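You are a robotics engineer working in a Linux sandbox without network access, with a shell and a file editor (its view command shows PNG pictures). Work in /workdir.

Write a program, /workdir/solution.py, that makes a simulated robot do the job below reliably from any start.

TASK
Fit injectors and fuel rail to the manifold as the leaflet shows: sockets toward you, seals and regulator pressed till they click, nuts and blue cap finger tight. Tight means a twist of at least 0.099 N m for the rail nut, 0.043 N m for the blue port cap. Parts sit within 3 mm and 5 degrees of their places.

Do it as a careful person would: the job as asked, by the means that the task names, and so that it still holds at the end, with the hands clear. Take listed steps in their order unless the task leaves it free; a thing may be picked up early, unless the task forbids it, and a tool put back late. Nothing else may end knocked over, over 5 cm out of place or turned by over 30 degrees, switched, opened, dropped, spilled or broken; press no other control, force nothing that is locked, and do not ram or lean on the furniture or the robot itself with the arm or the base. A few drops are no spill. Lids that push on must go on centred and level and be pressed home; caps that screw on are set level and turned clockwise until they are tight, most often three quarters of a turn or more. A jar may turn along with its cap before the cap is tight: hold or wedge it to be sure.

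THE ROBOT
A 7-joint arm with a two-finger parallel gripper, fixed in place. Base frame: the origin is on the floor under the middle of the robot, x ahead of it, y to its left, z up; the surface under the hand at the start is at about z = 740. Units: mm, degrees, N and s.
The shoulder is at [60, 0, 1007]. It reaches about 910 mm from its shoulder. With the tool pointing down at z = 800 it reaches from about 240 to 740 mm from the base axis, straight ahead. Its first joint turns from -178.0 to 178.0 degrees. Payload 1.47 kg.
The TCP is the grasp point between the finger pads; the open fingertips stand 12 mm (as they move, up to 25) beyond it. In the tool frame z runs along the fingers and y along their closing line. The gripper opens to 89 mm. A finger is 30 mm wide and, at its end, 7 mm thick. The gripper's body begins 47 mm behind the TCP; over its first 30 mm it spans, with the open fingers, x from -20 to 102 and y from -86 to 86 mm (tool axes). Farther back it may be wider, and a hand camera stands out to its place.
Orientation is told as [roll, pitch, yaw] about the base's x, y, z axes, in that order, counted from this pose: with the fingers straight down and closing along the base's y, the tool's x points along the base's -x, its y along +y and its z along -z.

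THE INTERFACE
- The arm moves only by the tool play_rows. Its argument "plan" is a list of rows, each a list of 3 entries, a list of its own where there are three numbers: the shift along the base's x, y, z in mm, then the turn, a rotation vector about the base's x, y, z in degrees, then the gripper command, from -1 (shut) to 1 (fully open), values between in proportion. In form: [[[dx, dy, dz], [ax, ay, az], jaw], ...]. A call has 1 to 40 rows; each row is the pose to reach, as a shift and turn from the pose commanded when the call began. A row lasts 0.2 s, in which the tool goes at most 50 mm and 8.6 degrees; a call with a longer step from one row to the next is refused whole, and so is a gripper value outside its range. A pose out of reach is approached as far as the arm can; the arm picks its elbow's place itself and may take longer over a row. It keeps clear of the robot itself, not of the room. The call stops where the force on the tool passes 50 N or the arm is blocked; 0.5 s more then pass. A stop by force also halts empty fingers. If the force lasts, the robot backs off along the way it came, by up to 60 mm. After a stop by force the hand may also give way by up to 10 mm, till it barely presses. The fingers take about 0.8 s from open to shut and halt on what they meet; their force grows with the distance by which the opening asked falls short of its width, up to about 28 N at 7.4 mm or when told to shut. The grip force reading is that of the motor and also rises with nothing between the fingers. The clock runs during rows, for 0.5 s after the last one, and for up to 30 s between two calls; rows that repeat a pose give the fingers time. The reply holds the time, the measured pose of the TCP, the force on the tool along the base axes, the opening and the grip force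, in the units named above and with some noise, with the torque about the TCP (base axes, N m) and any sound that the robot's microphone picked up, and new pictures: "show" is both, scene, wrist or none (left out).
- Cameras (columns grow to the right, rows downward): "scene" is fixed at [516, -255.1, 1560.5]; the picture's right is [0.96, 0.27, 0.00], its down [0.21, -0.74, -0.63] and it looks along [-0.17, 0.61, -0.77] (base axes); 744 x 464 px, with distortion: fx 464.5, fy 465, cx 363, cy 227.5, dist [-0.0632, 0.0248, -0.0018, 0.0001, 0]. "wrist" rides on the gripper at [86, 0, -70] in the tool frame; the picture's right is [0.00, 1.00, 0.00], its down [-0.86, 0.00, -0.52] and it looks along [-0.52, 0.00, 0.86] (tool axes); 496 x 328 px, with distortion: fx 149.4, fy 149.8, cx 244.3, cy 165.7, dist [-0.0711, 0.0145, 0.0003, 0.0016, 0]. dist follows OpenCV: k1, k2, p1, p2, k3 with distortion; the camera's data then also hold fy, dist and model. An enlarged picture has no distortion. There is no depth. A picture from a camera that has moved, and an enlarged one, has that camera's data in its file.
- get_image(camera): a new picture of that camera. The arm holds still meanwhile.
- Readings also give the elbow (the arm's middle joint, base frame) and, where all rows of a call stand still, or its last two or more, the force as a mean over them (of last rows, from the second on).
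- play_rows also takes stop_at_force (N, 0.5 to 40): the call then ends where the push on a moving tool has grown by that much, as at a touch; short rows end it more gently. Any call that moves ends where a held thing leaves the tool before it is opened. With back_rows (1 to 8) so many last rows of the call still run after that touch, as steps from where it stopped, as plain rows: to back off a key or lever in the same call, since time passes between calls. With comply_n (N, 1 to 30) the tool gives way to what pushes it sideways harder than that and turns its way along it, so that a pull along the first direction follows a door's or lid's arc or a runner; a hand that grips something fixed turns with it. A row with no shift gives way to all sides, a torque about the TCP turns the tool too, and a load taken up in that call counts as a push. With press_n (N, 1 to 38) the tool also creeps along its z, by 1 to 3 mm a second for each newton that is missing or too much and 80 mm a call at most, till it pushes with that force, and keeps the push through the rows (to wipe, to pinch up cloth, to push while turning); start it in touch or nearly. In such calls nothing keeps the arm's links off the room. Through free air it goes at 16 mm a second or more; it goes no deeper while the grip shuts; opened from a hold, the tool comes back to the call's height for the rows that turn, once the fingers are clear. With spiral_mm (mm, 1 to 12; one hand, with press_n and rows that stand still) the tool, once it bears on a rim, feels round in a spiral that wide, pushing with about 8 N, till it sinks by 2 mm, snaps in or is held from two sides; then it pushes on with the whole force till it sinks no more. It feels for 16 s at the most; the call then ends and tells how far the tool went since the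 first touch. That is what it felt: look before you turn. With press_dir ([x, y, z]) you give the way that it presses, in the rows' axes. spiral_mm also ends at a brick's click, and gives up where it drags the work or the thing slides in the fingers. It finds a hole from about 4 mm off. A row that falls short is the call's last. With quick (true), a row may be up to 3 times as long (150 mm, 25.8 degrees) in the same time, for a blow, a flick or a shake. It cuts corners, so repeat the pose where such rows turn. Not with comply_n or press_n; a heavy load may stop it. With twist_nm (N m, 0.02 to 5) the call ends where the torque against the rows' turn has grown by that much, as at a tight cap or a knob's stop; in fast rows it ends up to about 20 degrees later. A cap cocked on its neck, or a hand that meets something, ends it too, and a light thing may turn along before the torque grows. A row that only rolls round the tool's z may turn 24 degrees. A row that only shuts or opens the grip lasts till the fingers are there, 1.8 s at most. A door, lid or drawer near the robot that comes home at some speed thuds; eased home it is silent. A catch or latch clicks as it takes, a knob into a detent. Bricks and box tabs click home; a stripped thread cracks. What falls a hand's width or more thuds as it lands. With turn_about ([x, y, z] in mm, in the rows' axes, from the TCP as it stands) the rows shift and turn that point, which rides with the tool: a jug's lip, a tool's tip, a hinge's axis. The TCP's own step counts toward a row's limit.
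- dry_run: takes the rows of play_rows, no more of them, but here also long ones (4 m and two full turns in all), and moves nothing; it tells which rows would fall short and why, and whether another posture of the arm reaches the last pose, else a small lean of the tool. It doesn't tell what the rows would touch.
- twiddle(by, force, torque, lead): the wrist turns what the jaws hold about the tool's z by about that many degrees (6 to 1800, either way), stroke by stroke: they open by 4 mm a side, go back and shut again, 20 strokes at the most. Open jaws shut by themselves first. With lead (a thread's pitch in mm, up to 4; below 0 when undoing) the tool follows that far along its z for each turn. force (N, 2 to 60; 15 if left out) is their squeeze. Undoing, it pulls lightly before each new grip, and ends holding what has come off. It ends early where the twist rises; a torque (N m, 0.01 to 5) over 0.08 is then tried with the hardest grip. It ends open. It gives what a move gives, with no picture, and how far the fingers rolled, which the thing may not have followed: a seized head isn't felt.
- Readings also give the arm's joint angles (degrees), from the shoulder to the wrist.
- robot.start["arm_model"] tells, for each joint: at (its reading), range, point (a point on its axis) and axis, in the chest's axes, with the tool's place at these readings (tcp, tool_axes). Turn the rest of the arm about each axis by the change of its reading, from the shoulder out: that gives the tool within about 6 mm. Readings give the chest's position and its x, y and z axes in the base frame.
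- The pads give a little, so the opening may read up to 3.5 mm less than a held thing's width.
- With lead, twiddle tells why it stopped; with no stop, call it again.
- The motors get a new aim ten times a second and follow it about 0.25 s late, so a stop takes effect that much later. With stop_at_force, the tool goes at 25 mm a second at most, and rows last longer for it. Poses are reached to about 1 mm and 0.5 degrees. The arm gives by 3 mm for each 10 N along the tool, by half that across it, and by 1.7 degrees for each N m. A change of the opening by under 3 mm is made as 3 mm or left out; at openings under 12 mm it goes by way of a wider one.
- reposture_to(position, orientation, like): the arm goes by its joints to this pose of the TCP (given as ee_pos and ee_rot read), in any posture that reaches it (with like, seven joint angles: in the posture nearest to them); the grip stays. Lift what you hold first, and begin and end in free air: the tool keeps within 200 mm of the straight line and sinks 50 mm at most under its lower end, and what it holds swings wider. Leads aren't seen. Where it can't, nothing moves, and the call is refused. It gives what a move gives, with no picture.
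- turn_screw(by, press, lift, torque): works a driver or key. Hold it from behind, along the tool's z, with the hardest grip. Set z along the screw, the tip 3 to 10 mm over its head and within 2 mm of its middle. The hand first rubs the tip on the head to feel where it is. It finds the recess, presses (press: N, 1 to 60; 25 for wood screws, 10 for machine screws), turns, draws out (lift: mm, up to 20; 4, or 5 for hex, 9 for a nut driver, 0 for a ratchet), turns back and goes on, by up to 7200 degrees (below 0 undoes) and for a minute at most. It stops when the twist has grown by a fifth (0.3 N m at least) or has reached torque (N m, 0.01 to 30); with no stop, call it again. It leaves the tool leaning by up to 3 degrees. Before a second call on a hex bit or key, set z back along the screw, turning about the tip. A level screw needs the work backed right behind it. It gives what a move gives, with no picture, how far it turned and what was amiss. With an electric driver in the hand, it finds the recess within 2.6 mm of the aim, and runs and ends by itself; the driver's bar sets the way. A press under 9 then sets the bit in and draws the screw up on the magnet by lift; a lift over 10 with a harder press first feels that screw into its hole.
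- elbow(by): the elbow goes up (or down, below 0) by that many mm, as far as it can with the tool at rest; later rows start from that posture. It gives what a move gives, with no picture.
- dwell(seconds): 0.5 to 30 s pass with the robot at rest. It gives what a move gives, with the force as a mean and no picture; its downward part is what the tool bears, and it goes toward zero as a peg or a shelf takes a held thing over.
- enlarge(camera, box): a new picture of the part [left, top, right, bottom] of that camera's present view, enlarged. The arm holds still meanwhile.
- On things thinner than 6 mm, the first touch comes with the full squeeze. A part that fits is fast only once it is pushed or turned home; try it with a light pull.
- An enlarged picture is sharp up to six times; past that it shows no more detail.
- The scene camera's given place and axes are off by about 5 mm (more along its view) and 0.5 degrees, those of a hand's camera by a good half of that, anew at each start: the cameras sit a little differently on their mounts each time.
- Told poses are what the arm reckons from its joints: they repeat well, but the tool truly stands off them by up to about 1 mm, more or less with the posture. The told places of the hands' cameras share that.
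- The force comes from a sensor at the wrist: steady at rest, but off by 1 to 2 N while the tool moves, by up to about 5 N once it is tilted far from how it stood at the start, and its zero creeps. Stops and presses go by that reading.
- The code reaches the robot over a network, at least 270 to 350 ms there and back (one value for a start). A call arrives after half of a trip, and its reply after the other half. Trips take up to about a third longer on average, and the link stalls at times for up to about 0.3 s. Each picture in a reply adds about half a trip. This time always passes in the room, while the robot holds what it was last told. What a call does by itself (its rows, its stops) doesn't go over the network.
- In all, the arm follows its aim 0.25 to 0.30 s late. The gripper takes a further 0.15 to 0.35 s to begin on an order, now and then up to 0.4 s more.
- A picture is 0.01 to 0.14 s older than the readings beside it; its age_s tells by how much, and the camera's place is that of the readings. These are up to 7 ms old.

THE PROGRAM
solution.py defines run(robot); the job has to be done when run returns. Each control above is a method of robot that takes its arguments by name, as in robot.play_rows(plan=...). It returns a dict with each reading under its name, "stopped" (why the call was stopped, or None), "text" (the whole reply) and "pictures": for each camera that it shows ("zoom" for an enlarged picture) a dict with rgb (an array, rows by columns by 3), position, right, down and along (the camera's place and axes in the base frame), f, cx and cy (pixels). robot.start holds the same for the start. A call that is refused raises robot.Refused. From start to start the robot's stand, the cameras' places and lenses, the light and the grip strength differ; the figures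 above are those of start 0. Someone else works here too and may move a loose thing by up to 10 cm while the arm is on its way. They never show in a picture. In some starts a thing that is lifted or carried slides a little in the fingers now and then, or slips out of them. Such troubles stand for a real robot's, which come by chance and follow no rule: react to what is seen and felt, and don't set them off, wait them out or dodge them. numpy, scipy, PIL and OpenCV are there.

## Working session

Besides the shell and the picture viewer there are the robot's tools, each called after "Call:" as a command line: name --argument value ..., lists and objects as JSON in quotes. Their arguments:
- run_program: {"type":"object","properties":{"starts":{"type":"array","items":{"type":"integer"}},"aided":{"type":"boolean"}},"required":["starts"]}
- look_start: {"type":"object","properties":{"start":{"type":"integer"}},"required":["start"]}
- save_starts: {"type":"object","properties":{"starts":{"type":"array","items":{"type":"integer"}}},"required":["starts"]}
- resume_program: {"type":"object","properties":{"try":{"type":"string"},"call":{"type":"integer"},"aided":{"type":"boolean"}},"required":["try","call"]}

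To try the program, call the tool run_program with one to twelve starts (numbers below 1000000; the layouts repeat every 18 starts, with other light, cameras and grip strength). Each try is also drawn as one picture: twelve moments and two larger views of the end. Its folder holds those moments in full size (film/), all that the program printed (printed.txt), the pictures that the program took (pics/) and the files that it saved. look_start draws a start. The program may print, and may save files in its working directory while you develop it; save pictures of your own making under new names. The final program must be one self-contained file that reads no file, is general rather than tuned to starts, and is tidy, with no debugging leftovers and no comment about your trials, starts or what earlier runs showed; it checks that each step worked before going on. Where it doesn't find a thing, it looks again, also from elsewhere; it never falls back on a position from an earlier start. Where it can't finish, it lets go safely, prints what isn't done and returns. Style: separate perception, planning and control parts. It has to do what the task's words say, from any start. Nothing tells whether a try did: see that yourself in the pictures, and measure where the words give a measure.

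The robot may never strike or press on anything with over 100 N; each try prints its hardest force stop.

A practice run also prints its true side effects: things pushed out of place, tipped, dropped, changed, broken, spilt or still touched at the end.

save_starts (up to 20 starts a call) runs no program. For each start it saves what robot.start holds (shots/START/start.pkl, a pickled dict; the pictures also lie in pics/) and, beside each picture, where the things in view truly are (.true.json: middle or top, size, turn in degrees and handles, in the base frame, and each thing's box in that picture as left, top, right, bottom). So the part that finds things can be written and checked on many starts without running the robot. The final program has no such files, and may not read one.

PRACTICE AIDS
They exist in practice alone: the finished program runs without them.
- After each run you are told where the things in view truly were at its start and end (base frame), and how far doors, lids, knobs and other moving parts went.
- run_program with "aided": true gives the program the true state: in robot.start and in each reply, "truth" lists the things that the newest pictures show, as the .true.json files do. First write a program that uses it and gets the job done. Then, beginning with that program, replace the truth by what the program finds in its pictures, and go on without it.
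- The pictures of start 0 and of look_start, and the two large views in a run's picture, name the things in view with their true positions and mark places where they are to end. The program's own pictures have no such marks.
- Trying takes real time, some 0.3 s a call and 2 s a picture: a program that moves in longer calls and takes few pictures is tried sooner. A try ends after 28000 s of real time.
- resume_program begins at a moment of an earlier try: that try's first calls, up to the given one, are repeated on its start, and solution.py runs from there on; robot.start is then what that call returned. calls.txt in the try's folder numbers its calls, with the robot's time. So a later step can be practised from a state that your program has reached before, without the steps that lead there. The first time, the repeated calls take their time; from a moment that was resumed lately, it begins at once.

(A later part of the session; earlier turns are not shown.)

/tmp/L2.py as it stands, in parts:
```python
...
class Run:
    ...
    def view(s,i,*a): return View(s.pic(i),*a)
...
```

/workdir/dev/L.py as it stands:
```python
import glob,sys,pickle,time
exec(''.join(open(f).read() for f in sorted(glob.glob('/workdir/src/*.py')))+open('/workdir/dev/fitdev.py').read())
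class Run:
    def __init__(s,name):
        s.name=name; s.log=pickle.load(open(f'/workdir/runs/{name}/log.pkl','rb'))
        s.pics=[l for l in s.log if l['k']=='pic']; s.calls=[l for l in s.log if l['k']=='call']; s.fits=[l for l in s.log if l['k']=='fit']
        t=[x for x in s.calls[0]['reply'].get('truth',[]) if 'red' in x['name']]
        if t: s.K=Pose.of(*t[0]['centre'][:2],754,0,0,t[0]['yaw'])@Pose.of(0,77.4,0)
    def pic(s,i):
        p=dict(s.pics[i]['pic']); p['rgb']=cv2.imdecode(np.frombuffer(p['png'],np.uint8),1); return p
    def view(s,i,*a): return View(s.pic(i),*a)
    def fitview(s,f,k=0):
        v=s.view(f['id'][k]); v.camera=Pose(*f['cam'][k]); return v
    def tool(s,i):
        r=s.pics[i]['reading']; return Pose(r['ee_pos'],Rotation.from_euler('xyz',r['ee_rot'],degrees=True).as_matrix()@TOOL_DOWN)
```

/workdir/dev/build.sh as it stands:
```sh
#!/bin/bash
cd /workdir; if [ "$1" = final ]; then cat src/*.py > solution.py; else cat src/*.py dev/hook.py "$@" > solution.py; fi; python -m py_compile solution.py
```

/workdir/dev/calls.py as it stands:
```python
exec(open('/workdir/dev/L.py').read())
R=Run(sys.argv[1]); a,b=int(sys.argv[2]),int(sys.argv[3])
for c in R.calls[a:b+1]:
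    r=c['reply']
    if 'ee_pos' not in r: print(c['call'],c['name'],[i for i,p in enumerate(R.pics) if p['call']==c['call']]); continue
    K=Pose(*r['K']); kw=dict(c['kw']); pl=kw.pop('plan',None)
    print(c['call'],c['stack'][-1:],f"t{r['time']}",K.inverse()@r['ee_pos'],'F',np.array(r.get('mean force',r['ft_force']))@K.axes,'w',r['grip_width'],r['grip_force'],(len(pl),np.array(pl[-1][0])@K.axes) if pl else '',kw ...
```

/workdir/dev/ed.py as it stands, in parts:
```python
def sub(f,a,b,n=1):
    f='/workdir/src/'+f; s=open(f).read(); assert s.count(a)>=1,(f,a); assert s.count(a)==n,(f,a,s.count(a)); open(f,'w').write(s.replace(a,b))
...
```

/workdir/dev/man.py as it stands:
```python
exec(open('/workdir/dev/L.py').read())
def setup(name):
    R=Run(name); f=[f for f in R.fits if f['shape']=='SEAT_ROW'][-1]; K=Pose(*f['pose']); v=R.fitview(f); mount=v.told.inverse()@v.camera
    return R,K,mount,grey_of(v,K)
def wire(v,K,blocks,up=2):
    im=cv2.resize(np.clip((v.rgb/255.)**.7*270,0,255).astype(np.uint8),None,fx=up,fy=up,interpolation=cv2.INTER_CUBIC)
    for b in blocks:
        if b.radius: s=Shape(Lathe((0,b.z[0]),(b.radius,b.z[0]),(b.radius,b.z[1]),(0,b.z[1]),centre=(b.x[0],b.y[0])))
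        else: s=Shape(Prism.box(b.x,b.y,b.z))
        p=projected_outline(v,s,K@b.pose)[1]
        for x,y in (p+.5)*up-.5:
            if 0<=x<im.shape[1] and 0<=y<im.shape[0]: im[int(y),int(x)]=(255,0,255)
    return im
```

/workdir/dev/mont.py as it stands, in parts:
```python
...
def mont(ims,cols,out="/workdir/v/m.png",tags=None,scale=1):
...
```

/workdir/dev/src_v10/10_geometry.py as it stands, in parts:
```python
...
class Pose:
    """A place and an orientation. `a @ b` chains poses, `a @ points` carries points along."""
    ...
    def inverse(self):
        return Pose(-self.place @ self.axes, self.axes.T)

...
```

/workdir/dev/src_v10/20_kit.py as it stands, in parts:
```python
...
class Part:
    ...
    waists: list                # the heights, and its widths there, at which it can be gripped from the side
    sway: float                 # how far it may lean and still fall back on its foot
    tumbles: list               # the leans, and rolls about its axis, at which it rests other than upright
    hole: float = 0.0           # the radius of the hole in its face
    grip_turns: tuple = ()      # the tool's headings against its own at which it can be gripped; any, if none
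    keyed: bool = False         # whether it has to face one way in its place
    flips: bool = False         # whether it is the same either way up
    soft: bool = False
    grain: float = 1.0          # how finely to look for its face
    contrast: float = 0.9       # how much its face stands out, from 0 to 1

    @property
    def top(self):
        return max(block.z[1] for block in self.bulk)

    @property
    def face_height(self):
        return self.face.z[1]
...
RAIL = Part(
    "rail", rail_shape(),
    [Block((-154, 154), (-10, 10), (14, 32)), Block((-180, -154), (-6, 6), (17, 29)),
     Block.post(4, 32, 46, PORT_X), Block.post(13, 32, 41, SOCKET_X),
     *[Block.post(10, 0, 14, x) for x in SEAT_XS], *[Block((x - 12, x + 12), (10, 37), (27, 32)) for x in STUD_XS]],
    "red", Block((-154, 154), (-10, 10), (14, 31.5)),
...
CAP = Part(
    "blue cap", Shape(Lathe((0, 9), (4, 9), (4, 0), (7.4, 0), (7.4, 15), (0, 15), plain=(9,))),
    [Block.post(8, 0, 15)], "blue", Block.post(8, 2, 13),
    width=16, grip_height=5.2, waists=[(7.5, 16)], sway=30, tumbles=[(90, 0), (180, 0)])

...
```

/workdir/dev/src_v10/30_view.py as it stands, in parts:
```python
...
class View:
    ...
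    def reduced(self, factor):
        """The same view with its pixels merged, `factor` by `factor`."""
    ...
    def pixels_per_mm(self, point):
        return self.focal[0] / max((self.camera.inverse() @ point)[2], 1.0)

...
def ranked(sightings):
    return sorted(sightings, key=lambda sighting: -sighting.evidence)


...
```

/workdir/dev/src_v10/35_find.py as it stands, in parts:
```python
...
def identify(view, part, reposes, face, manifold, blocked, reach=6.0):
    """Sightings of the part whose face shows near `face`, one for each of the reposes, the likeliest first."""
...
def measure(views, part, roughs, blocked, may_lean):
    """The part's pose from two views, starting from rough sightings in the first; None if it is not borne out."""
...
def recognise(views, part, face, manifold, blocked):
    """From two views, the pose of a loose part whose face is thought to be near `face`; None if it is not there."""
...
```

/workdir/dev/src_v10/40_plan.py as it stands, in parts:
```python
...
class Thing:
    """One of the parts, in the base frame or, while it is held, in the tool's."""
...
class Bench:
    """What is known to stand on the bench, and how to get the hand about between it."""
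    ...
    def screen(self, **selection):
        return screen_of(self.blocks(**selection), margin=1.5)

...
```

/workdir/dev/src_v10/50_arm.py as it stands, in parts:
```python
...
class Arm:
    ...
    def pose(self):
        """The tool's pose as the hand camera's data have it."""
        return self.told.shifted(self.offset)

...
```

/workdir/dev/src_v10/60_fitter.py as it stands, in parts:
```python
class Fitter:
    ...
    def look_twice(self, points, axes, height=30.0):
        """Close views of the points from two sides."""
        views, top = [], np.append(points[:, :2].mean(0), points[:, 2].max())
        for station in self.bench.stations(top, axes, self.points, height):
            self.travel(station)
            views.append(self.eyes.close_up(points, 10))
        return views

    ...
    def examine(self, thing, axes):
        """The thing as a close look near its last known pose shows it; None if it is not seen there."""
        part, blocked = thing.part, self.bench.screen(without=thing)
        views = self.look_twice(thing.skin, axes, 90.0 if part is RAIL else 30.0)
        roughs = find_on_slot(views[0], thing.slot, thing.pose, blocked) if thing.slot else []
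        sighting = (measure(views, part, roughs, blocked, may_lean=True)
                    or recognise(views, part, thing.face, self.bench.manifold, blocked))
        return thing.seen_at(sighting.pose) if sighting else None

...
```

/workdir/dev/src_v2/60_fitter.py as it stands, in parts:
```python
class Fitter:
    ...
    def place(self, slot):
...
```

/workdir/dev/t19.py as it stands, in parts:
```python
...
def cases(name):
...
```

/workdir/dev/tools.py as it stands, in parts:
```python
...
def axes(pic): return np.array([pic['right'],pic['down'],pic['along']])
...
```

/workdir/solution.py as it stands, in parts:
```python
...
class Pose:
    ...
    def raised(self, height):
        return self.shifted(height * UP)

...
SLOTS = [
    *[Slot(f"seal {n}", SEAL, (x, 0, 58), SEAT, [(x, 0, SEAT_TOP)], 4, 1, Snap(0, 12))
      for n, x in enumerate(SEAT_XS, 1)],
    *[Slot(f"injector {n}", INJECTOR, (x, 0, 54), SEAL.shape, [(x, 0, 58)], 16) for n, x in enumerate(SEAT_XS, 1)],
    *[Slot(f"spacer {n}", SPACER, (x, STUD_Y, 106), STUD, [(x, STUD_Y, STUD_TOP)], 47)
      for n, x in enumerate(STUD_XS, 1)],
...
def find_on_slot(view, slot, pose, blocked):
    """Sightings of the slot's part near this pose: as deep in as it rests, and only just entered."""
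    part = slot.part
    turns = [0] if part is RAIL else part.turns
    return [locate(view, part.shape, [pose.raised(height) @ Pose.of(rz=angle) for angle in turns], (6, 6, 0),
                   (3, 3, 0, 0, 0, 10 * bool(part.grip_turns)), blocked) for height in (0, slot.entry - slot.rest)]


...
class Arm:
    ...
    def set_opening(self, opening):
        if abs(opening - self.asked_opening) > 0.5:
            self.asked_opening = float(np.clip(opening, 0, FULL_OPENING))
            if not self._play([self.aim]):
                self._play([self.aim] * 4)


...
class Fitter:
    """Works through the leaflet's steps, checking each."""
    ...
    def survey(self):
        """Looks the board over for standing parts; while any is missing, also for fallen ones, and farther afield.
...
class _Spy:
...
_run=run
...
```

View /workdir/runs/033_start69/film.png

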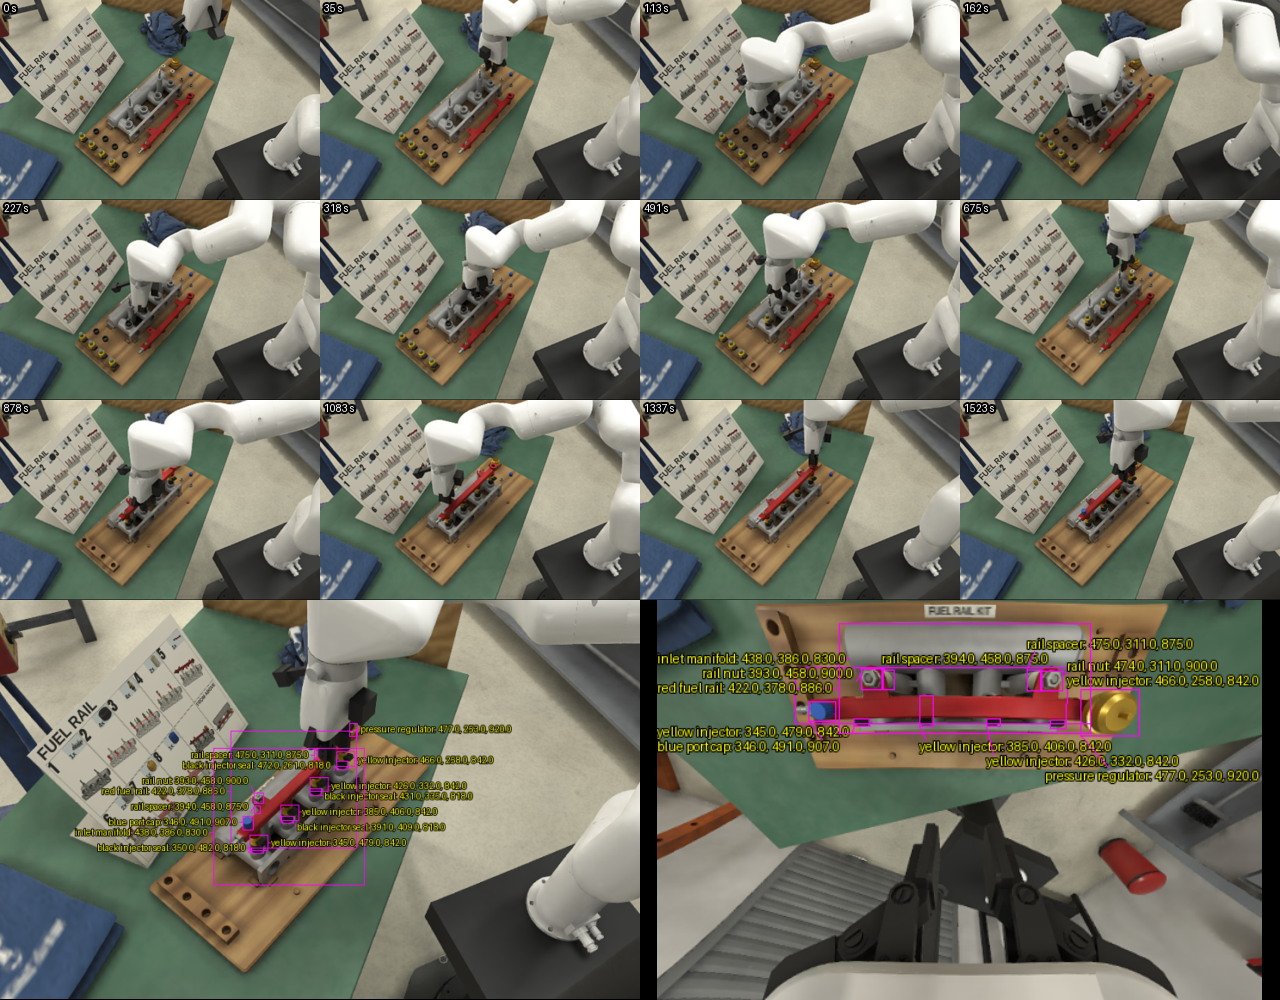

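```bash
cd /workdir && grep -v draw_back runs/033_start70/trace.txt | awk -F'[][ ]' '$2>=410 && $2<=437' | cut -c1-230; python dev/calls.py 033_start70 413 417 | cut -c1-170; echo; grep -v draw_back runs/033_start71/trace.txt | awk -F'[][ ]' '$2>=156 && $2<=182' | cut -c1-200; python dev/calls.py 033_start71 158 162 | cut -c1-190;  echo; grep -v draw_back runs/033_start68/trace.txt | awk -F'[][ ]' '$2>=514 && $2<=527' | cut -c1-200
cat > dev/t26.py <<'EOF'
exec(open('/workdir/dev/man.py').read())
ims=[];tags=[]
for name,a,b in (('033_start68',515,523),('033_start70',410,414),('033_start70',418,421),('033_start71',163,170)):
    R=Run(name); ids=[i for i,q in enumerate(R.pics) if a<=q['call']<=b]
    if name.endswith('71'): ids=ids[-1:]
    if a==418: ids=ids[:1]
    ims+=[R.pic(i)['rgb'] for i in ids]; tags+=[f"{name[-2:]} call {R.pics[i]['call']}" for i in ids]
mont(ims,4,tags=tags)
R=Run('033_start68'); K=setup('033_start68')[1]
for f in R.fits:
    if f['call']==518 and len(f['id'])==2: 
        p=K.inverse()@Pose(*f['pose']); print('  ',f['id'],p.place.round(1),round(p.lean),round(f['support'],2))
EOF
python dev/t26.py | head -8
```

```text
[412 901s]   examine (nutP[206.58 -49.88   0.  ]h84.2l0.0,ndarray) -> nutP[206.77 -50.2   -0.17]h119.9l0.0 
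[412 901s]  track_down (nutP[206.77 -50.2   -0.17]h119.9l0.0,G(p0,w13/25)) -> None 
[417 916s]  grasp (nutP[206.77 -50.2   -0.17]h119.9l0.0,G(p0,w13/25)) RAISED Mishap the fingers missed the nut
[417 916s] pick_up (nut 1) RAISED Mishap the fingers missed the nut
[418 918s]  empty_hand () -> None 
[424 929s]   patch_views ((((230,-60,260),90,((230,0))),((0,-60,260),90,((0,0))),((-230,-60,260),90,((-230,0))))) -> dict 
[424 929s]  survey () -> None reg[262 75 24] nut[207  0  6] blu[258 -15  8] nut[259 -52  6]
[424 929s] recover () -> None 
[428 956s] measure_slot (nut 1) -> P[-84.28  26.34 140.42]h0.0l0.0 
[432 964s]   examine (nutP[258.56 -52.28   0.  ]h-6.5l0.0,ndarray) -> nutP[258.04 -52.22   0.23]h-0.1l0.0 
[432 964s]  track_down (nutP[258.04 -52.22   0.23]h-0.1l0.0,G(p0,w13/25)) -> None 
[436 976s]  grasp (nutP[258.04 -52.22   0.23]h-0.1l0.0,G(p0,w13/25)) -> None nutP[ 0.01  0.01 28.55]h90.0l179.9 w12.9 f28.4 J[  0  27  14 111  -9  44 -10]
[436 976s] pick_up (nut 1) -> None 
413 ['grasp'] t905.4 [207.21 -50.34 125.83] F [-0.04 -0.56 -0.46] w 24.3 0.0 (10, array([ 0.1 ,  0.07, 19.79]))   
414 ['grasp'] t910.7 [207.29 -50.61  28.03] F [-0.29 -0.46 -0.37] w 24.3 0.0 (22, array([ -0.03,  -0.07, -97.04])) {'stop_at_force': 5.0}  
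415 ['grasp'] t912.2 [207.34 -50.52  28.13] F [-0.16 -0.5  -0.29] w 0.0 22.8 (1, array([0., 0., 0.]))   
416 ['grasp'] t913.7 [207.34 -50.52  28.13] F [-0.19 -0.52 -0.28] w 24.7 0.1 (1, array([0., 0., 0.]))   
417 ['draw_back'] t915.9 [206.88 -50.73  48.43] F [-0.06 -0.31 -0.4 ] w 24.7 0.0 (6, array([ 0.,  0., 20.])) {'stop_at_force': 15.0}  

[157 340s]   examine (seaP[-206.93   99.95    0.  ]h0.0l0.0,ndarray) -> seaP[-206.67   99.99    0.81]h0.0l0.0 
[157 340s]  track_down (seaP[-206.67   99.99    0.81]h0.0l0.0,G(p16,w22/34)) -> None 
[161 351s]    !! play_rows [] stopped in row 5: the held thing left the tool; the commanded pose is now the measured one
[162 352s]  grasp (seaP[-206.67   99.99    0.81]h0.0l0.0,G(p16,w22/34)) RAISED Mishap the seal does not come up with the hand
[162 352s] pick_up (seal 4) RAISED Mishap the seal does not come up with the hand
[163 354s]  empty_hand () -> None 
[169 367s]   patch_views ((((230,-60,260),90,((230,0))),((0,-60,260),90,((0,0))),((-230,-60,260),90,((-230,0))))) -> dict 
[169 367s]  survey () -> None rai[ 0 -91 23] inj[-265 -50  34] reg[262 75 24] spa[205 50 15] inj[-264 101  34] spa[205 100 15] inj[-264  0  34] inj[-265  51  34] sea[-208  99  6] blu[258 -15  8] nut[2
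[169 367s] recover () -> None 
[173 404s] measure_slot (seal 4) -> P[126.08   0.11  58.4 ]h0.0l0.0 
[177 413s]   examine (seaP[-208.05   99.03    0.  ]h0.0l0.0,ndarray) -> seaP[-207.73   98.78    1.21]h0.0l0.0 
[177 413s]  track_down (seaP[-207.73   98.78    1.21]h0.0l0.0,G(p16,w22/34)) -> None 
[181 425s]  grasp (seaP[-207.73   98.78    1.21]h0.0l0.0,G(p16,w22/34)) -> None seaP[-2.14 -0.02 32.28]h164.5l164.1 w18.9 f2.5 J[ 43  60  14  55   1  56 -56]
[181 425s] pick_up (seal 4) -> None 
158 ['grasp'] t343.4 [-201.17   95.86  107.74] F [-0.16 -0.91  0.33] w 33.9 0.0 (6, array([0.32, 0.2 , 0.15]))   
159 ['grasp'] t347.8 [-201.24   96.35   32.24] F [-0.18 -0.77  0.12] w 33.9 0.0 (18, array([ -0.01,   0.13, -75.36])) {'stop_at_force': 5.0}  
160 ['grasp'] t349.3 [-201.15   96.3    32.84] F [-0.16 -0.73  0.56] w 19.2 3.1 (1, array([0., 0., 0.]))   
161 ['draw_back'] t350.8 [-201.45   96.59   49.94] F [ 0.   -1.03  0.7 ] w 17.9 0.0 (6, array([ 0.,  0., 20.])) {'stop_at_force': 15.0} stopped in row 5: the held thing left the too 
162 ['grasp'] t352.4 [-201.41   96.45   49.74] F [-0.34 -0.96  0.35] w 33.9 0.1 (1, array([0., 0., 0.]))   

[518 1413s]   examine (bluP[257.91 -15.09   0.  ]h-0.0l0.0,ndarray) -> None 
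[522 1424s]   examine (bluP[257.91 -15.09   0.  ]h-0.0l0.0,ndarray) -> bluP[258.04 -15.51  -0.88]h0.0l0.0 
[522 1424s]  track_down (bluP[258.04 -15.51  -0.88]h0.0l0.0,G(p0,w16/28)) -> None 
[526 1439s]  grasp (bluP[258.04 -15.51  -0.88]h0.0l0.0,G(p0,w16/28)) -> None bluP[ 0.27  0.   29.85]h60.0l179.9 w15.2 f27.9 J[  0  22   4 118  -2  40   7]
[526 1439s] pick_up (blue cap) -> None 
   [140, 141] [258.2 -15.7  -0.9] 0 0.31
   [140, 141] [258.  -15.6  -1. ] 0 0.31
   [140, 141] [258.  -15.6  14. ] 180 0.2
   [140, 141] [258.  -15.6  14. ] 180 0.2
   [140, 141] [258.2 -15.7  -0.9] 0 0.31
   [140, 141] [258.  -15.6  -1. ] 0 0.31
   [140, 141] [258.  -15.6  14. ] 180 0.2
   [140, 141] [258.  -15.6  14. ] 180 0.2
```

View /workdir/v/m.png

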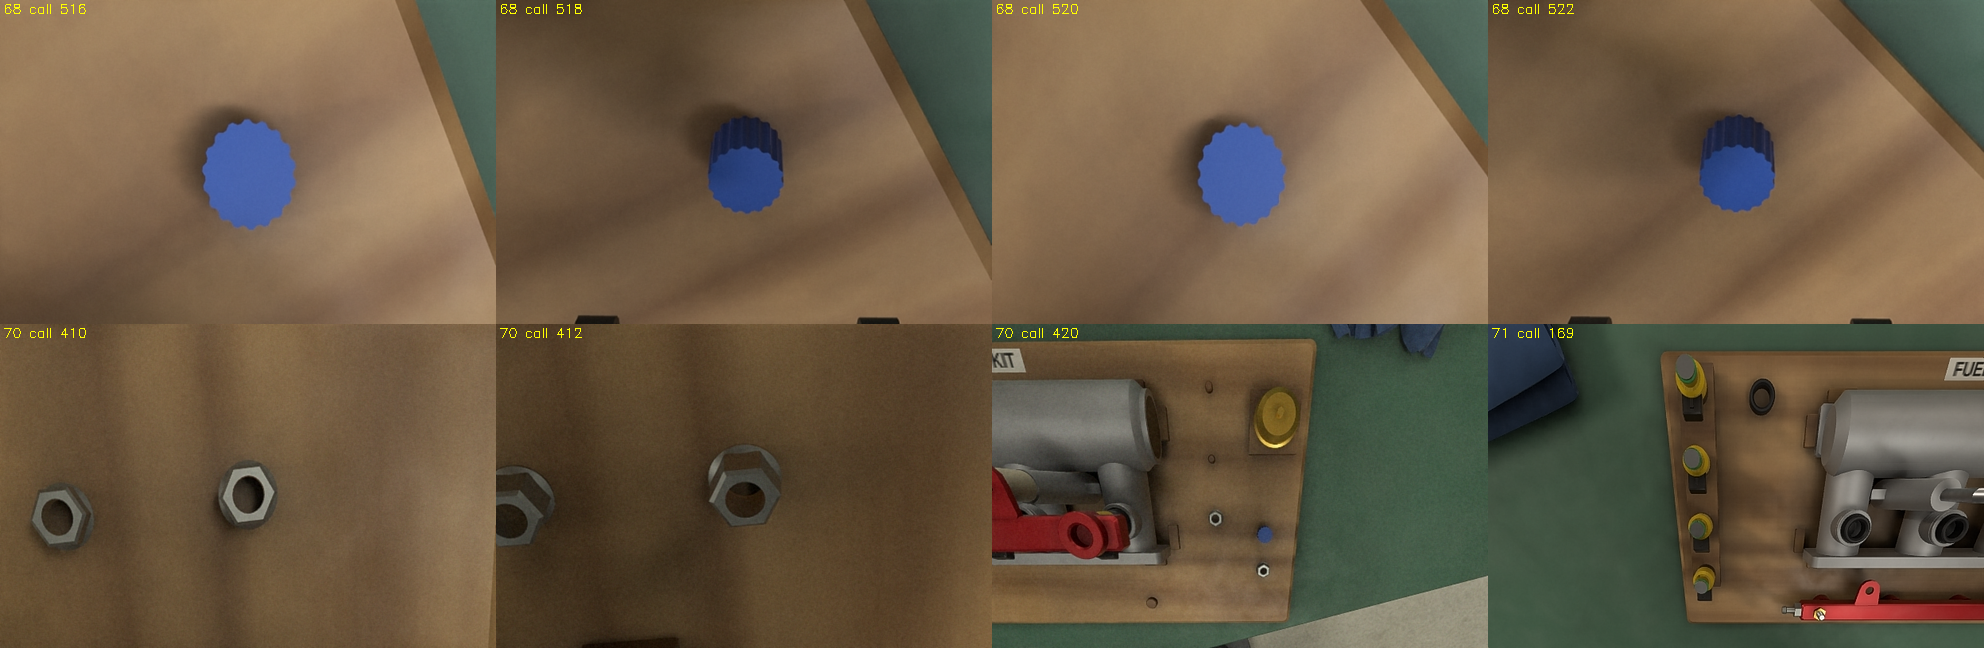

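```bash
cd /workdir && cat > dev/t27.py <<'EOF'
# best support of each two-view / in-hand fit in the normal path, by step and shape
exec(open('/workdir/dev/L.py').read())
from collections import defaultdict
D=defaultdict(list)
for name in sys.argv[1:]:
    R=Run(name); best={}
    tr=open(f'/workdir/runs/{name}/trace.txt').read()
    held={int(m[1]):m[2] for m in re.finditer(r'\[(\d+) \d+s\] *still_holds \(\) -> \w+ (\w\w\w)',tr)}
    for f in R.fits:
        st=f['stack']
        if len(f['id'])==2: key=('slot' if 'measure_slot' in st else 'inspect' if 'inspect' in st else 'loose',f['shape'])
        elif 'still_holds' in st: key=('held',held.get(f['call']))
        elif f['shape']=='SEAT_ROW': key=('row','')
        else: continue
        best[key,f['call']]=max(best.get((key,f['call']),0),f['support'])
    for (k,c),v in best.items(): D[k].append(v)
for k,v in sorted(D.items(),key=str): print(k,len(v),np.round(np.sort(v)[:5],2),'median %.2f'%np.median(v))
EOF
python dev/t27.py $(ls runs | grep -E '^(033|024)')
```

```text
('held', 'blu') 19 [0.47 0.48 0.49 0.51 0.51] median 0.56
('held', 'inj') 90 [0.38 0.41 0.51 0.51 0.51] median 0.56
('held', 'nut') 39 [0.65 0.69 0.69 0.7  0.71] median 0.75
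('held', 'rai') 19 [0.69 0.72 0.73 0.74 0.74] median 0.77
('held', 'reg') 19 [0.75 0.76 0.77 0.77 0.77] median 0.79
('held', 'sea') 81 [0.57 0.59 0.6  0.6  0.62] median 0.73
('held', 'spa') 38 [0.58 0.59 0.61 0.62 0.62] median 0.66
('inspect', 'INJECTOR.shape') 90 [0.21 0.26 0.36 0.41 0.5 ] median 0.66
('inspect', 'RAIL.shape') 19 [0.6  0.6  0.6  0.61 0.61] median 0.61
('inspect', 'REGULATOR.shape') 19 [0.55 0.65 0.75 0.76 0.77] median 0.79
('inspect', 'SEAL.shape') 80 [0.55 0.56 0.56 0.57 0.58] median 0.70
('inspect', 'SPACER.shape') 38 [0.48 0.49 0.53 0.54 0.55] median 0.64
('loose', 'CAP.shape') 21 [0.31 0.33 0.35 0.35 0.35] median 0.46
('loose', 'INJECTOR.shape') 94 [0.07 0.1  0.17 0.18 0.26] median 0.68
('loose', 'NUT.shape') 43 [0.48 0.54 0.69 0.71 0.71] median 0.79
('loose', 'RAIL.shape') 19 [0.64 0.64 0.64 0.65 0.65] median 0.66
('loose', 'REGULATOR.shape') 19 [0.7  0.72 0.73 0.76 0.76] median 0.80
('loose', 'SEAL.shape') 95 [0.07 0.09 0.1  0.1  0.11] median 0.84
('loose', 'SPACER.shape') 38 [0.57 0.62 0.71 0.72 0.73] median 0.77
('row', '') 40 [0.88 0.88 0.88 0.89 0.89] median 0.93
('slot', 'PORT') 19 [0.63 0.69 0.75 0.75 0.76] median 0.78
('slot', 'SEAL.shape') 90 [0.24 0.24 0.28 0.32 0.32] median 0.70
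('slot', 'SEAT') 86 [0.52 0.53 0.54 0.55 0.57] median 0.71
('slot', 'SOCKET') 19 [0.48 0.48 0.48 0.48 0.48] median 0.52
('slot', 'STUD') 118 [0.42 0.45 0.48 0.55 0.57] median 0.78
```

```bash
cd /workdir && python dev/t27.py $(ls runs | grep -E '^(033)') | grep -E "SEAL|INJ|CAP|SOCKET"; cat > dev/t28.py <<'EOF'
# the cap's close look at several reductions
exec(open('/workdir/dev/man.py').read())
rows=[]
for name in sys.argv[1:]:
    R,K,mount,grey=setup(name)
    for l in open(f'/workdir/runs/{name}/trace.txt'):
        m=re.match(r'\[(\d+) \d+s\] *examine \(bluP\[([^\]]*)\]',l)
        if not m: continue
        n=int(m[1]); p=np.array(m[2].split(),float); ids=[i for i,q in enumerate(R.pics) if n-2<=q['call']<=n]
        views=[R.view(i,mount,grey) for i in ids]; B=Bench(K); th=Thing(CAP,K@Pose(p)); out=f'{name[-2:]} ppm {views[0].pixels_per_mm(th.middle):.1f}/{views[1].pixels_per_mm(th.middle):.1f}'; row=[]
        for k in (1,2,3):
            vs=[v.reduced(k) for v in views]
            fits=[measure(vs,CAP,[r],B.screen(),False) for r in identify(vs[0],CAP,CAP.standing,th.face,K,B.screen(),10.)]
            fits=ranked(f for f in fits if f)
            if fits:
                s=fits[0]; q=K.inverse()@Thing(CAP,s.pose).middle; out+=f' | l{s.pose.lean:.0f} s{s.support:.2f} e{s.evidence:.0f}/{fits[1].evidence if len(fits)>1 else -99:.0f} {q.round(1)}'; row.append([*q,s.support])
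            else: out+=' | None'; row.append([np.nan]*4)
        print(out,flush=True); rows.append(row)
rows=np.array(rows); print(np.nanmean(rows,0).round(2),np.nanstd(rows,0).round(2))
EOF
python dev/t28.py $(ls runs | grep -E '^(033|024)')
```

```text
('inspect', 'INJECTOR.shape') 48 [0.57 0.58 0.58 0.59 0.6 ] median 0.67
('inspect', 'SEAL.shape') 48 [0.58 0.61 0.61 0.62 0.64] median 0.71
('loose', 'CAP.shape') 13 [0.31 0.35 0.35 0.36 0.41] median 0.46
('loose', 'INJECTOR.shape') 48 [0.45 0.48 0.5  0.53 0.58] median 0.69
('loose', 'SEAL.shape') 49 [0.57 0.64 0.66 0.71 0.73] median 0.84
('slot', 'SEAL.shape') 48 [0.52 0.54 0.54 0.55 0.56] median 0.71
('slot', 'SOCKET') 12 [0.48 0.48 0.48 0.5  0.5 ] median 0.51
28 ppm 5.7/4.8 | l0 s0.44 e30/-99 [258.7 -14.4   7.6] | l0 s0.74 e91/62 [258.6 -14.4   7.8] | l0 s0.99 e138/108 [258.5 -14.4   7.9]
29 ppm 5.9/4.8 | l0 s0.46 e34/-99 [257.8 -15.    7. ] | l0 s0.71 e83/50 [257.9 -15.    7.1] | l0 s0.89 e119/87 [258.  -15.    7.1]
31 ppm 5.5/4.5 | l0 s0.50 e42/-99 [257.8 -14.6   7.5] | l0 s0.90 e120/88 [257.9 -14.5   7.7] | l0 s0.99 e137/106 [257.9 -14.5   7.6]
32 ppm 5.8/4.7 | l0 s0.35 e13/-99 [258.4 -15.1   6.7] | l0 s0.81 e104/73 [258.4 -15.    7. ] | l0 s0.97 e134/102 [258.4 -15.    7. ]
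33 ppm 5.8/4.8 | None | l0 s0.73 e88/64 [258.4 -15.2   7.3] | l0 s0.98 e137/109 [258.4 -15.2   7.3]
33 ppm 5.9/4.8 | l0 s0.49 e41/-99 [258.4 -15.2   7.6] | l0 s0.76 e94/66 [258.5 -15.2   7.6] | l0 s0.99 e137/106 [258.6 -15.2   7.7]
34 ppm 5.6/4.6 | l0 s0.40 e23/-99 [258.5 -15.    7.4] | l0 s0.84 e110/76 [258.3 -14.9   7.3] | l0 s0.98 e137/104 [258.3 -14.9   7.3]
35 ppm 5.8/4.8 | l0 s0.46 e35/-99 [258.4 -14.8   7. ] | l0 s0.75 e91/59 [258.3 -14.7   7.2] | l0 s0.97 e134/103 [258.3 -14.7   7.2]
60 ppm 5.8/4.8 | l0 s0.46 e35/-99 [259.  -15.1   7.1] | l0 s0.70 e81/58 [259.  -15.    7.5] | l0 s0.97 e134/105 [258.9 -15.    7.5]
61 ppm 5.7/4.7 | l0 s0.51 e45/15 [257.  -15.3   7.2] | l0 s0.82 e105/75 [257.2 -15.3   7.3] | l0 s0.99 e137/108 [257.2 -15.3   7.3]
62 ppm 5.9/4.8 | l0 s0.47 e36/-99 [258.6 -15.2   7.7] | l0 s0.76 e94/61 [258.5 -15.1   7.7] | l0 s0.99 e138/106 [258.4 -15.    7.7]
63 ppm 5.5/4.6 | l0 s0.35 e14/-99 [258.  -15.    7.5] | l0 s0.89 e119/85 [258.1 -14.9   7.6] | l0 s0.99 e138/106 [258.1 -15.    7.6]
64 ppm 5.7/4.7 | l0 s0.41 e24/-99 [257.7 -14.9   7.8] | l0 s0.81 e104/73 [257.8 -14.8   7.8] | l0 s0.99 e139/106 [257.8 -14.8   7.8]
65 ppm 5.7/4.7 | l0 s0.36 e15/-99 [258.1 -15.    7.4] | l0 s0.86 e112/80 [258.1 -14.9   7.5] | l0 s0.99 e137/105 [258.2 -14.9   7.6]
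66 ppm 5.7/4.7 | l0 s0.48 e38/-99 [257.8 -14.6   7. ] | l0 s0.72 e86/54 [257.7 -14.5   7.2] | l0 s0.97 e135/103 [257.6 -14.4   7.2]
67 ppm 5.6/4.7 | l0 s0.50 e42/-99 [258.9 -14.8   7.9] | l0 s0.77 e95/74 [258.9 -14.7   8.1] | l0 s0.99 e137/106 [258.8 -14.7   8.1]
68 ppm 5.7/4.7 | None | l0 s0.84 e109/85 [258.  -15.5   6.7] | l0 s0.97 e135/104 [258.  -15.4   6.7]
68 ppm 5.4/4.7 | l0 s0.35 e13/-99 [258.  -15.5   6.6] | l0 s0.81 e104/74 [258.1 -15.4   6.8] | l0 s0.99 e139/110 [258.1 -15.3   6.8]
69 ppm 6.0/4.9 | l0 s0.47 e36/-99 [258.1 -15.3   7.7] | l0 s0.71 e84/54 [258.3 -15.3   7.9] | l0 s0.95 e130/100 [258.4 -15.2   7.9]
70 ppm 5.8/4.8 | l0 s0.49 e41/-99 [257.6 -15.    6.9] | l0 s0.74 e88/59 [257.5 -15.    7.1] | l0 s0.98 e136/106 [257.5 -14.9   7.2]
71 ppm 5.8/4.7 | l0 s0.43 e29/-99 [258.5 -15.2   7.1] | l0 s0.73 e88/56 [258.4 -15.    7.2] | l0 s0.91 e123/91 [258.4 -15.    7.1]
[[258.17 -15.     7.31   0.44]
 [258.17 -14.96   7.4    0.78]
 [258.18 -14.94   7.41   0.97]] [[0.48 0.26 0.36 0.05]
 [0.41 0.28 0.36 0.06]
 [0.41 0.29 0.36 0.03]]
```

```bash
cd /workdir && python - <<'EOF'
import sys; sys.path.insert(0,'dev')
from ed import *
sub('20_kit.py','''    grain: float = 1.0          # how finely to look for its face
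''','''    blur: int = 1               # how many pixels of a close view to merge for its outline to look smooth
    grain: float = 1.0          # how finely to look for its face
''')
sub('20_kit.py','''waists=[(7.5, 16)], sway=30, tumbles=[(90, 0), (180, 0)])''','''waists=[(7.5, 16)], sway=30, tumbles=[(90, 0), (180, 0)], blur=2)''')
sub('60_fitter.py','''        views = self.look_twice(thing.skin, axes, 90.0 if part is RAIL else 30.0)
''','''        views = [view.reduced(part.blur) for view in self.look_twice(thing.skin, axes, 90.0 if part is RAIL else 30.0)]
''')
EOF
cat > dev/t29.py <<'EOF'
exec(open('/workdir/dev/t19.py').read().split("if __name__")[0])
for name in sys.argv[1:]:
    if 'examine (blu' not in open(f'/workdir/runs/{name}/trace.txt').read(): continue
    for tag,part,views,face,K,B,T in cases(name):
        if part is not CAP: continue
        out=f"{tag} "+(f"T{T.get('tilt')}" if T else 'x')+f" {(K.inverse()@face.place).round().astype(int)}"
        for k in (1,2):
            s=recognise([v.reduced(k) for v in views],part,face,K,B.screen())
            out+=' | '+(f"l{s.pose.lean:.0f} s{s.support:.2f} err{np.linalg.norm(Thing(part,s.pose).middle-T['centre']) if T else -1:.0f}" if s else 'None')
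        print(out,flush=True)
EOF
timeout 550 python dev/t29.py $(ls runs | grep -E '^(025|027|028|029|032)'); cat dev/x10.py | head -50
```

```text
25/39:758 T87 [271 -23  14] | l93 s0.71 err1 | l93 s0.80 err1
25/39:773 T180 [ 39 -86  16] | l180 s0.54 err1 | l180 s0.86 err1
25/39:787 T90 [254 -18  22] | l90 s0.72 err1 | l90 s0.77 err1
25/39:801 T0 [255 -18  17] | l0 s0.51 err1 | l0 s0.73 err1
28/55:798 T0 [202 -11  15] | l0 s0.38 err0 | l0 s0.81 err1
28/56:691 T0 [245 -13  15] | l0 s0.47 err1 | l0 s0.76 err1
29/18:689 T0 [-362 -109    1] | l0 s0.44 err1 | l0 s0.76 err1
29/22:732 T0 [-136    2  164] | None | None
29/23:796 T0 [235  42  17] | l0 s0.49 err2 | l0 s0.92 err2
32/42:898 T0 [-137    2  164] | None | None
32/42:924 T0 [-242 -178    2] | l0 s0.42 err2 | l0 s0.70 err2

def run(robot):
    arm=Arm(robot)
    T=[t for t in robot.start['truth'] if 'yellow' in t['name']]
    T=min(T,key=lambda t:np.linalg.norm(t['centre'][:2]))
    def J(): return np.round(arm.reading['joint angles']).astype(int)
    def P(p,rot): return Pose(p,Rotation.from_euler('xyz',rot,degrees=True).as_matrix()@TOOL_DOWN)
    def go(*g):
        try: arm.move(*g); print(' move ok',J())
        except Mishap as m: print(' move',m,J())
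    def rep(goal,like='nominal'):
        angles=Rotation.from_matrix(goal.axes@TOOL_DOWN).as_euler('xyz',degrees=True)
        kw=dict(like=[azimuth(goal.place),0,0,100,0,80,wrist_angle(goal)]) if like=='nominal' else {}
        try:
            arm.reading=robot.reposture_to(position=goal.place.tolist(),orientation=angles.tolist(),**kw); arm.aim=arm.told
            print(' REP ok',goal.place,like,J(),arm.reading['stopped'],arm.opening); return True
        except robot.Refused as e: print(' REP refused',goal.place,like,str(e)[:400]); return False
    look=P((449,288,1034),(0,0,-151))
    def into(p,rot,like):
        try: arm.reading=robot.reposture_to(position=p,orientation=rot,like=like); arm.aim=arm.told; print(' into',J())
        except robot.Refused as e: print(' into refused',str(e)[:400])
    def escape():
        here=arm.told
        (rep(look) or rep(look,None) or rep(look.raised(100)) or rep(P(here.place,(0,0,-151))) or rep(here) or
         rep(P(here.place+(0,0,100),(0,0,-151))) or rep(P((520,330,1000),(0,0,-151))) or rep(P((400,0,1100),(0,0,-151))))
    def trials():
        into([277,416,1034],[0,50,-110],[128,-28,-46,133,117,-28,-126]); escape()
        into([438,283,1034],[-3,5,-151],[175,-54,-87,76,123,-95,-134]); escape()
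        rep(look); into([277,417,880],[0,50,-110],[66,12,-5,143,164,25,-170]); go(P((277,417,1034),(0,50,-110))); escape()
        rep(look); into([277,417,880],[0,50,-110],[66,12,-5,143,164,25,-170]); go(P((277,417,1034),(0,50,-110))); go(look); escape()
    rep(look); arm.set_opening(20)
    
    tool=Pose(np.array(T['centre'][:2]+[817.])+turn((0,0,T['yaw']))@(0,6,0),tool_axes(T['yaw']+90))
    arm.set_opening(33); go(tool.at_height(1000),tool.raised(60)); arm.touch(tool,step=5.); arm.set_opening(0); go(tool.at_height(1000)); print('held',arm.opening)
    print('LOADED'); trials()
```

```bash
cd /workdir && cat > dev/mkresume.py <<'EOF'
# mkresume.py RUN n : dev tail that carries on from a saved moment with the first n slots fitted
exec(open('/workdir/dev/man.py').read())
R,K,mount,grey=setup(sys.argv[1]); n=int(sys.argv[2])
open('/workdir/dev/x12.py','w').write(f'''

def _set_up(self):
    K=Pose({K.place.tolist()},{K.axes.tolist()}); self.bench=Bench(K); _CTX['job']=self
    self.eyes.mount=Pose({mount.place.tolist()},{mount.axes.tolist()}); self.eyes.grey=np.array({grey.tolist()})
    for s in SLOTS[:{n}]: self.bench.fitted[s]=Thing(s.part,K@Pose(s.home),s); self.targets[s]=K@Pose(s.home)
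    self.undone=SLOTS[{n}:]; self.arm.set_opening(20); self.survey()
Fitter.set_up=_set_up
def run(robot):
    spy=_Spy(robot); spy.start=spy.play_rows(plan=[[[0,0,20],[0,0,0],-0.5]]*3,show='wrist')
    try: _run(spy)
    finally: _pk.dump(_LOG,open('log.pkl','wb'))
''')
EOF
python dev/mkresume.py 032_start36 12 && dev/build.sh dev/x12.py && sed -n '568,576p' runs/032_start36/calls.txt | cut -c1-160
cat > dev/t26.py <<'EOF'
exec(open('/workdir/dev/man.py').read())
for name,n in (('029_start22',732),('032_start42',898)):
    R,K,mount,grey=setup(name); ids=[i for i,q in enumerate(R.pics) if n-2<=q['call']<=n]
    B=Bench(K); B.fitted={s:Thing(s.part,K@Pose(s.home),s) for s in SLOTS[:-1]}; slot=SLOTS[-1]
    for k in (1,2):
        vs=[R.view(i,mount,grey).reduced(k) for i in ids]
        s=measure(vs,CAP,find_on_slot(vs[0],slot,K@Pose(slot.home).raised(slot.rest),B.screen()),B.screen(),True)
        print(name,k,s and ((K.inverse()@s.pose.place).round(1),round(s.support,2)))
EOF
python dev/t26.py
```

```text
568 1519.1 s play_rows
569 1520.8 s play_rows
570 1522.7 s play_rows
571 1526.0 s play_rows
572 1528.5 s play_rows
573 1529.9 s play_rows
574 1533.0 s play_rows
575 1533.3 s enlarge
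576 1536.8 s play_rows
029_start22 1 None
029_start22 2 (array([-135.5,   -0.8,  148.2]), np.float64(0.57))
032_start42 1 None
032_start42 2 (array([-135.8,   -1.4,  148.1]), np.float64(0.48))
```

Call:
resume_program --try "032_start36" --call 573 --aided true

```text
start 36: the program ran to its end; ended at 2228 s after 171 calls; force stops 0; side effects: none; picture: runs/034_start36/film.png
truly, at the start (base frame, mm): yellow injector middle [233.0, 475.0, 790.0], turned -61.0 degrees; yellow injector middle [277.0, 499.0, 790.0], turned -61.0 degrees; yellow injector middle [321.0, 524.0, 790.0], turned -61.0 degrees; yellow injector middle [365.0, 548.0, 790.0], turned -61.0 degrees; rail spacer middle [553.0, 116.0, 769.0], turned -61.0 degrees; rail spacer middle [597.0, 140.0, 769.0], turned -61.0 degrees; red fuel rail middle [342.0, 233.0, 777.0], turned -61.0 degrees; black injector seal middle [267.0, 429.0, 760.0], turned -61.0 degrees; black injector seal middle [311.0, 453.0, 760.0], turned -61.0 degrees; black injector seal middle [354.0, 477.0, 760.0], turned -61.0 degrees; black injector seal middle [398.0, 501.0, 760.0], turned -61.0 degrees; rail nut middle [467.0, 66.0, 759.0], turned -61.0 degrees; rail nut middle [511.0, 90.0, 759.0], turned -61.0 degrees; pressure regulator middle [603.0, 78.0, 780.0], turned -61.0 degrees; blue port cap middle [522.0, 38.0, 761.0], turned -61.0 degrees; inlet manifold middle [437.0, 286.0, 830.0], turned -61.0 degrees
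truly, at the end (base frame, mm): yellow injector middle [466.0, 158.0, 842.0], turned -61.0 degrees; yellow injector middle [344.0, 379.0, 842.0], turned -61.0 degrees; yellow injector middle [385.0, 305.0, 842.0], turned -60.0 degrees; yellow injector middle [425.0, 232.0, 842.0], turned -61.0 degrees; rail spacer middle [393.0, 358.0, 875.0], turned 48.0 degrees; rail spacer middle [474.0, 211.0, 875.0], turned 11.0 degrees; red fuel rail middle [422.0, 277.0, 886.0], turned -61.0 degrees; black injector seal middle [350.0, 382.0, 818.0], turned -166.0 degrees; black injector seal middle [390.0, 308.0, 818.0], turned -116.0 degrees; black injector seal middle [431.0, 235.0, 818.0], turned 179.0 degrees; black injector seal middle [472.0, 161.0, 818.0], turned -123.0 degrees; rail nut middle [393.0, 358.0, 900.0], turned 7.0 degrees; rail nut middle [474.0, 211.0, 900.0], turned 157.0 degrees; pressure regulator middle [477.0, 152.0, 920.0], turned -46.0 degrees; blue port cap middle [345.0, 390.0, 907.0], turned 2.0 degrees; inlet manifold middle [437.0, 286.0, 830.0], turned -61.0 degrees
All is fitted.
```

```bash
cd /workdir; grep -E "grasp|draw_back|RAISED|put_down|screw_home|snap|thud" runs/034_start36/trace.txt | cut -c1-150
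dev/build.sh final; wc -l solution.py; awk 'length>120{print "long "FNR}' solution.py
python - <<'EOF'
import ast,re,collections
src=open('/workdir/solution.py').read(); tree=ast.parse(src)
words=collections.Counter(re.findall(r'[A-Za-z_]\w*',re.sub(r'""".*?"""|#.*','',src)))
names=set()
for n in ast.walk(tree):
    if isinstance(n,(ast.FunctionDef,ast.ClassDef)):
        names.add(n.name)
        if isinstance(n,ast.FunctionDef):
            used={x.id for x in ast.walk(n) if isinstance(x,ast.Name) and isinstance(x.ctx,ast.Load)}
            for a in n.args.args:
                if a.arg not in used and a.arg!='self': print('unused arg',n.name,a.arg)
            for x in ast.walk(n):
                if isinstance(x,ast.Name) and isinstance(x.ctx,ast.Store) and x.id not in used and x.id!='_': print('unused local',n.name,x.id)
    elif isinstance(n,ast.Name) and isinstance(n.ctx,ast.Store): names.add(n.id)
    elif isinstance(n,ast.Attribute) and isinstance(n.ctx,ast.Store): names.add(n.attr)
    elif isinstance(n,ast.alias): names.add((n.asname or n.name).split('.')[0])
print('once only:',sorted(n for n in names if words[n]<2 and not n.startswith('__')))
EOF
grep -n -i -E "open\(|pickle|truth|debug|TODO|start [0-9]|trial|import os|print\(" solution.py; grep -n "#" solution.py | grep -v "=====" | cut -c1-150
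```

```text
[26 1632s]    draw_back (30) -> False 
[26 1632s]   grasp (nutP[163.24  22.75   0.25]h8.0l0.0,G(p28,w13/25)) RAISED Mishap the fingers met something over the nut
[26 1632s]  rescue (nutP[163.24  22.75   0.25]h8.0l0.0) RAISED Mishap the fingers met something over the nut
[26 1632s] pick_up (nut 2) RAISED Mishap the fingers met something over the nut
[45 1720s]    draw_back (30) -> False 
[45 1720s]   grasp (nutP[163.38  22.93   0.3 ]h68.3l0.0,G(p28,w13/25)) -> None nutP[-5.38 -0.01 33.05]h89.9l151.8 w13.0 f27.9 J[  -6   14   10  126   
[51 1738s]   put_down () RAISED Mishap a move was stopped: stopped in row 3: the arm was blocked (arm near the robot's body); the commanded
[51 1738s]  rescue (nutP[163.38  22.93   0.3 ]h68.3l0.0) RAISED Mishap a move was stopped: stopped in row 3: the arm was blocked (arm near the robot's
[51 1738s] pick_up (nut 2) RAISED Mishap a move was stopped: stopped in row 3: the arm was blocked (arm near the robot's body); the commanded
[77 1812s]   draw_back (0) -> False 
[77 1812s]  grasp (nutP[-360.61 -109.32  -13.71]h150.1l0.0,G(p0,w13/25)) -> None nutP[ 0.21  0.   28.79]h-29.9l179.9 w13.0 f28.2 J[ 59  30  24 111 -17
[92 1996s] screw_home (nut 2) -> None 
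[113 2038s]   draw_back (0) -> False 
[113 2038s]  grasp (regP[263.16  74.85   2.28]h-0.0l0.0,G(p0,w35/47)) -> None regP[ 0.5  0.  46.1]h59.9l179.9 w36.0 f27.7 J[  6  25   3 108  -2  47  1
[135 2076s]  !! play_rows ['heard: snap'] 
[156 2117s]   draw_back (0) -> False 
[156 2117s]  grasp (bluP[259.08 -14.95   0.47]h-0.0l0.0,G(p0,w16/28)) -> None bluP[-0.32  0.01 30.56]h59.7l179.8 w15.1 f27.4 J[  0  14   5 129  -2  37
[167 2221s] screw_home (blue cap) -> None 
1992 solution.py
unused arg curves eye
once only: ['run']
1988:        print(f"Stopped, because {mishap}.")
1992:        print("Not done: " + ", ".join(slot.name for slot in fitter.undone) if fitter.undone else "All is fitted.")
20:# Geometry
286:# Drawings of the kit and the hand
287:#
288:# The manifold's frame has its origin on the board, under the middle of the row of seats,
289:# with x along that row and y away from the robot. A part's origin is the middle of its foot.
351:# Landmarks that show where parts go; the origin of each is the middle of its top.
362:    pose: Pose                  # of the part, from the point on the surface under the middle of its face
363:    height: float               # of its face
364:    turns: range                # the headings at which it looks different
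365:    rolls: bool = False         # whether it would roll off the manifold like this
372:    bulk: list                  # blocks that it takes up
373:    tint: str                   # the colour of its face
374:    face: Block                 # what it shows from above, at the block's top
375:    width: float                # between the fingers
376:    grip_height: float          # of the fingertips above its foot
377:    waists: list                # the heights, and its widths there, at which it can be gripped from the side
378:    sway: float                 # how far it may lean and still fall back on its foot
379:    tumbles: list               # the leans, and rolls about its axis, at which it rests other than upright
380:    hole: float = 0.0           # the radius of the hole in its face
381:    grip_turns: tuple = ()      # the tool's headings against its own at which it can be gripped; any, if none
382:    keyed: bool = False         # whether it has to face one way in its place
383:    flips: bool = False         # whether it is the same either way up
385:    blur: int = 1               # how many pixels of a close view to merge for its outline to look smooth
386:    grain: float = 1.0          # how finely to look for its face
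387:    contrast: float = 0.9       # how much its face stands out, from 0 to 1
492:    home: tuple                 # where the part's foot ends, in the manifold's frame
494:    marks: list                 # where the landmarks are, in the manifold's frame
495:    entry: float                # how far above home the foot is when the part starts to go on
496:    rest: float = 0.0           # how far above home it comes to rest before it is pressed or screwed
500:# The leaflet's steps, in its order.
514:# Where the hand camera is told to sit in the tool's frame, and the tool's axes when it points down.
544:# Perception
646:    evidence: float = 0.0   # grows with the edges that were found and shrinks with those that were not
740:# Colours as (log red/green, log green/blue), how far each of the two may stray,
741:# and the least and most brightness against the picture's median.
758:SEARCH_MARGIN = 150.0       # how far beyond the board's edge parts are looked for
990:# Planning
1086:    slot: Slot | None = None    # the one that it sits on, well or badly
1129:    width: float                # of the thing between the fingers
1130:    opening: float              # of the fingers on their way to it
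1131:    cost: float                 # how awkward it is
1227:    FREE_HEIGHT = 80.0      # above the board, clear of any loose part wherever it may have been put
1382:# Control
1388:    GIVE_ALONG, GIVE_ACROSS = 0.6, 0.35     # mm of command for each newton
1389:    BEARING = 6.0                           # more force than is ever read in free air
1390:    JOLT = 14.0                             # a rise of the force in one step of a push that ends the step
1397:        self.clicked = False    # whether a push fit was heard to go home, and not to come out again
1578:    # Where the camera is calibrated from: heading, distance, pitch and roll of the tool, and its shift.
1585:    # Rounds of the search for loose parts: the tool's place and heading, and the middles of the patches looked at.
1598:        self.begun, self.baseline = set(), []       # the kinds of part begun, and the board just before the last
1599:        self.load = self.grip = None    # what is held, and how
1600:        self.source = None              # where it stood, if it can be put back there
1602:    # ---------------------------------------------------------------- getting about
1622:    # ---------------------------------------------------------------- finding things
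1765:    # ---------------------------------------------------------------- handling parts
1897:    # ---------------------------------------------------------------- the job
```

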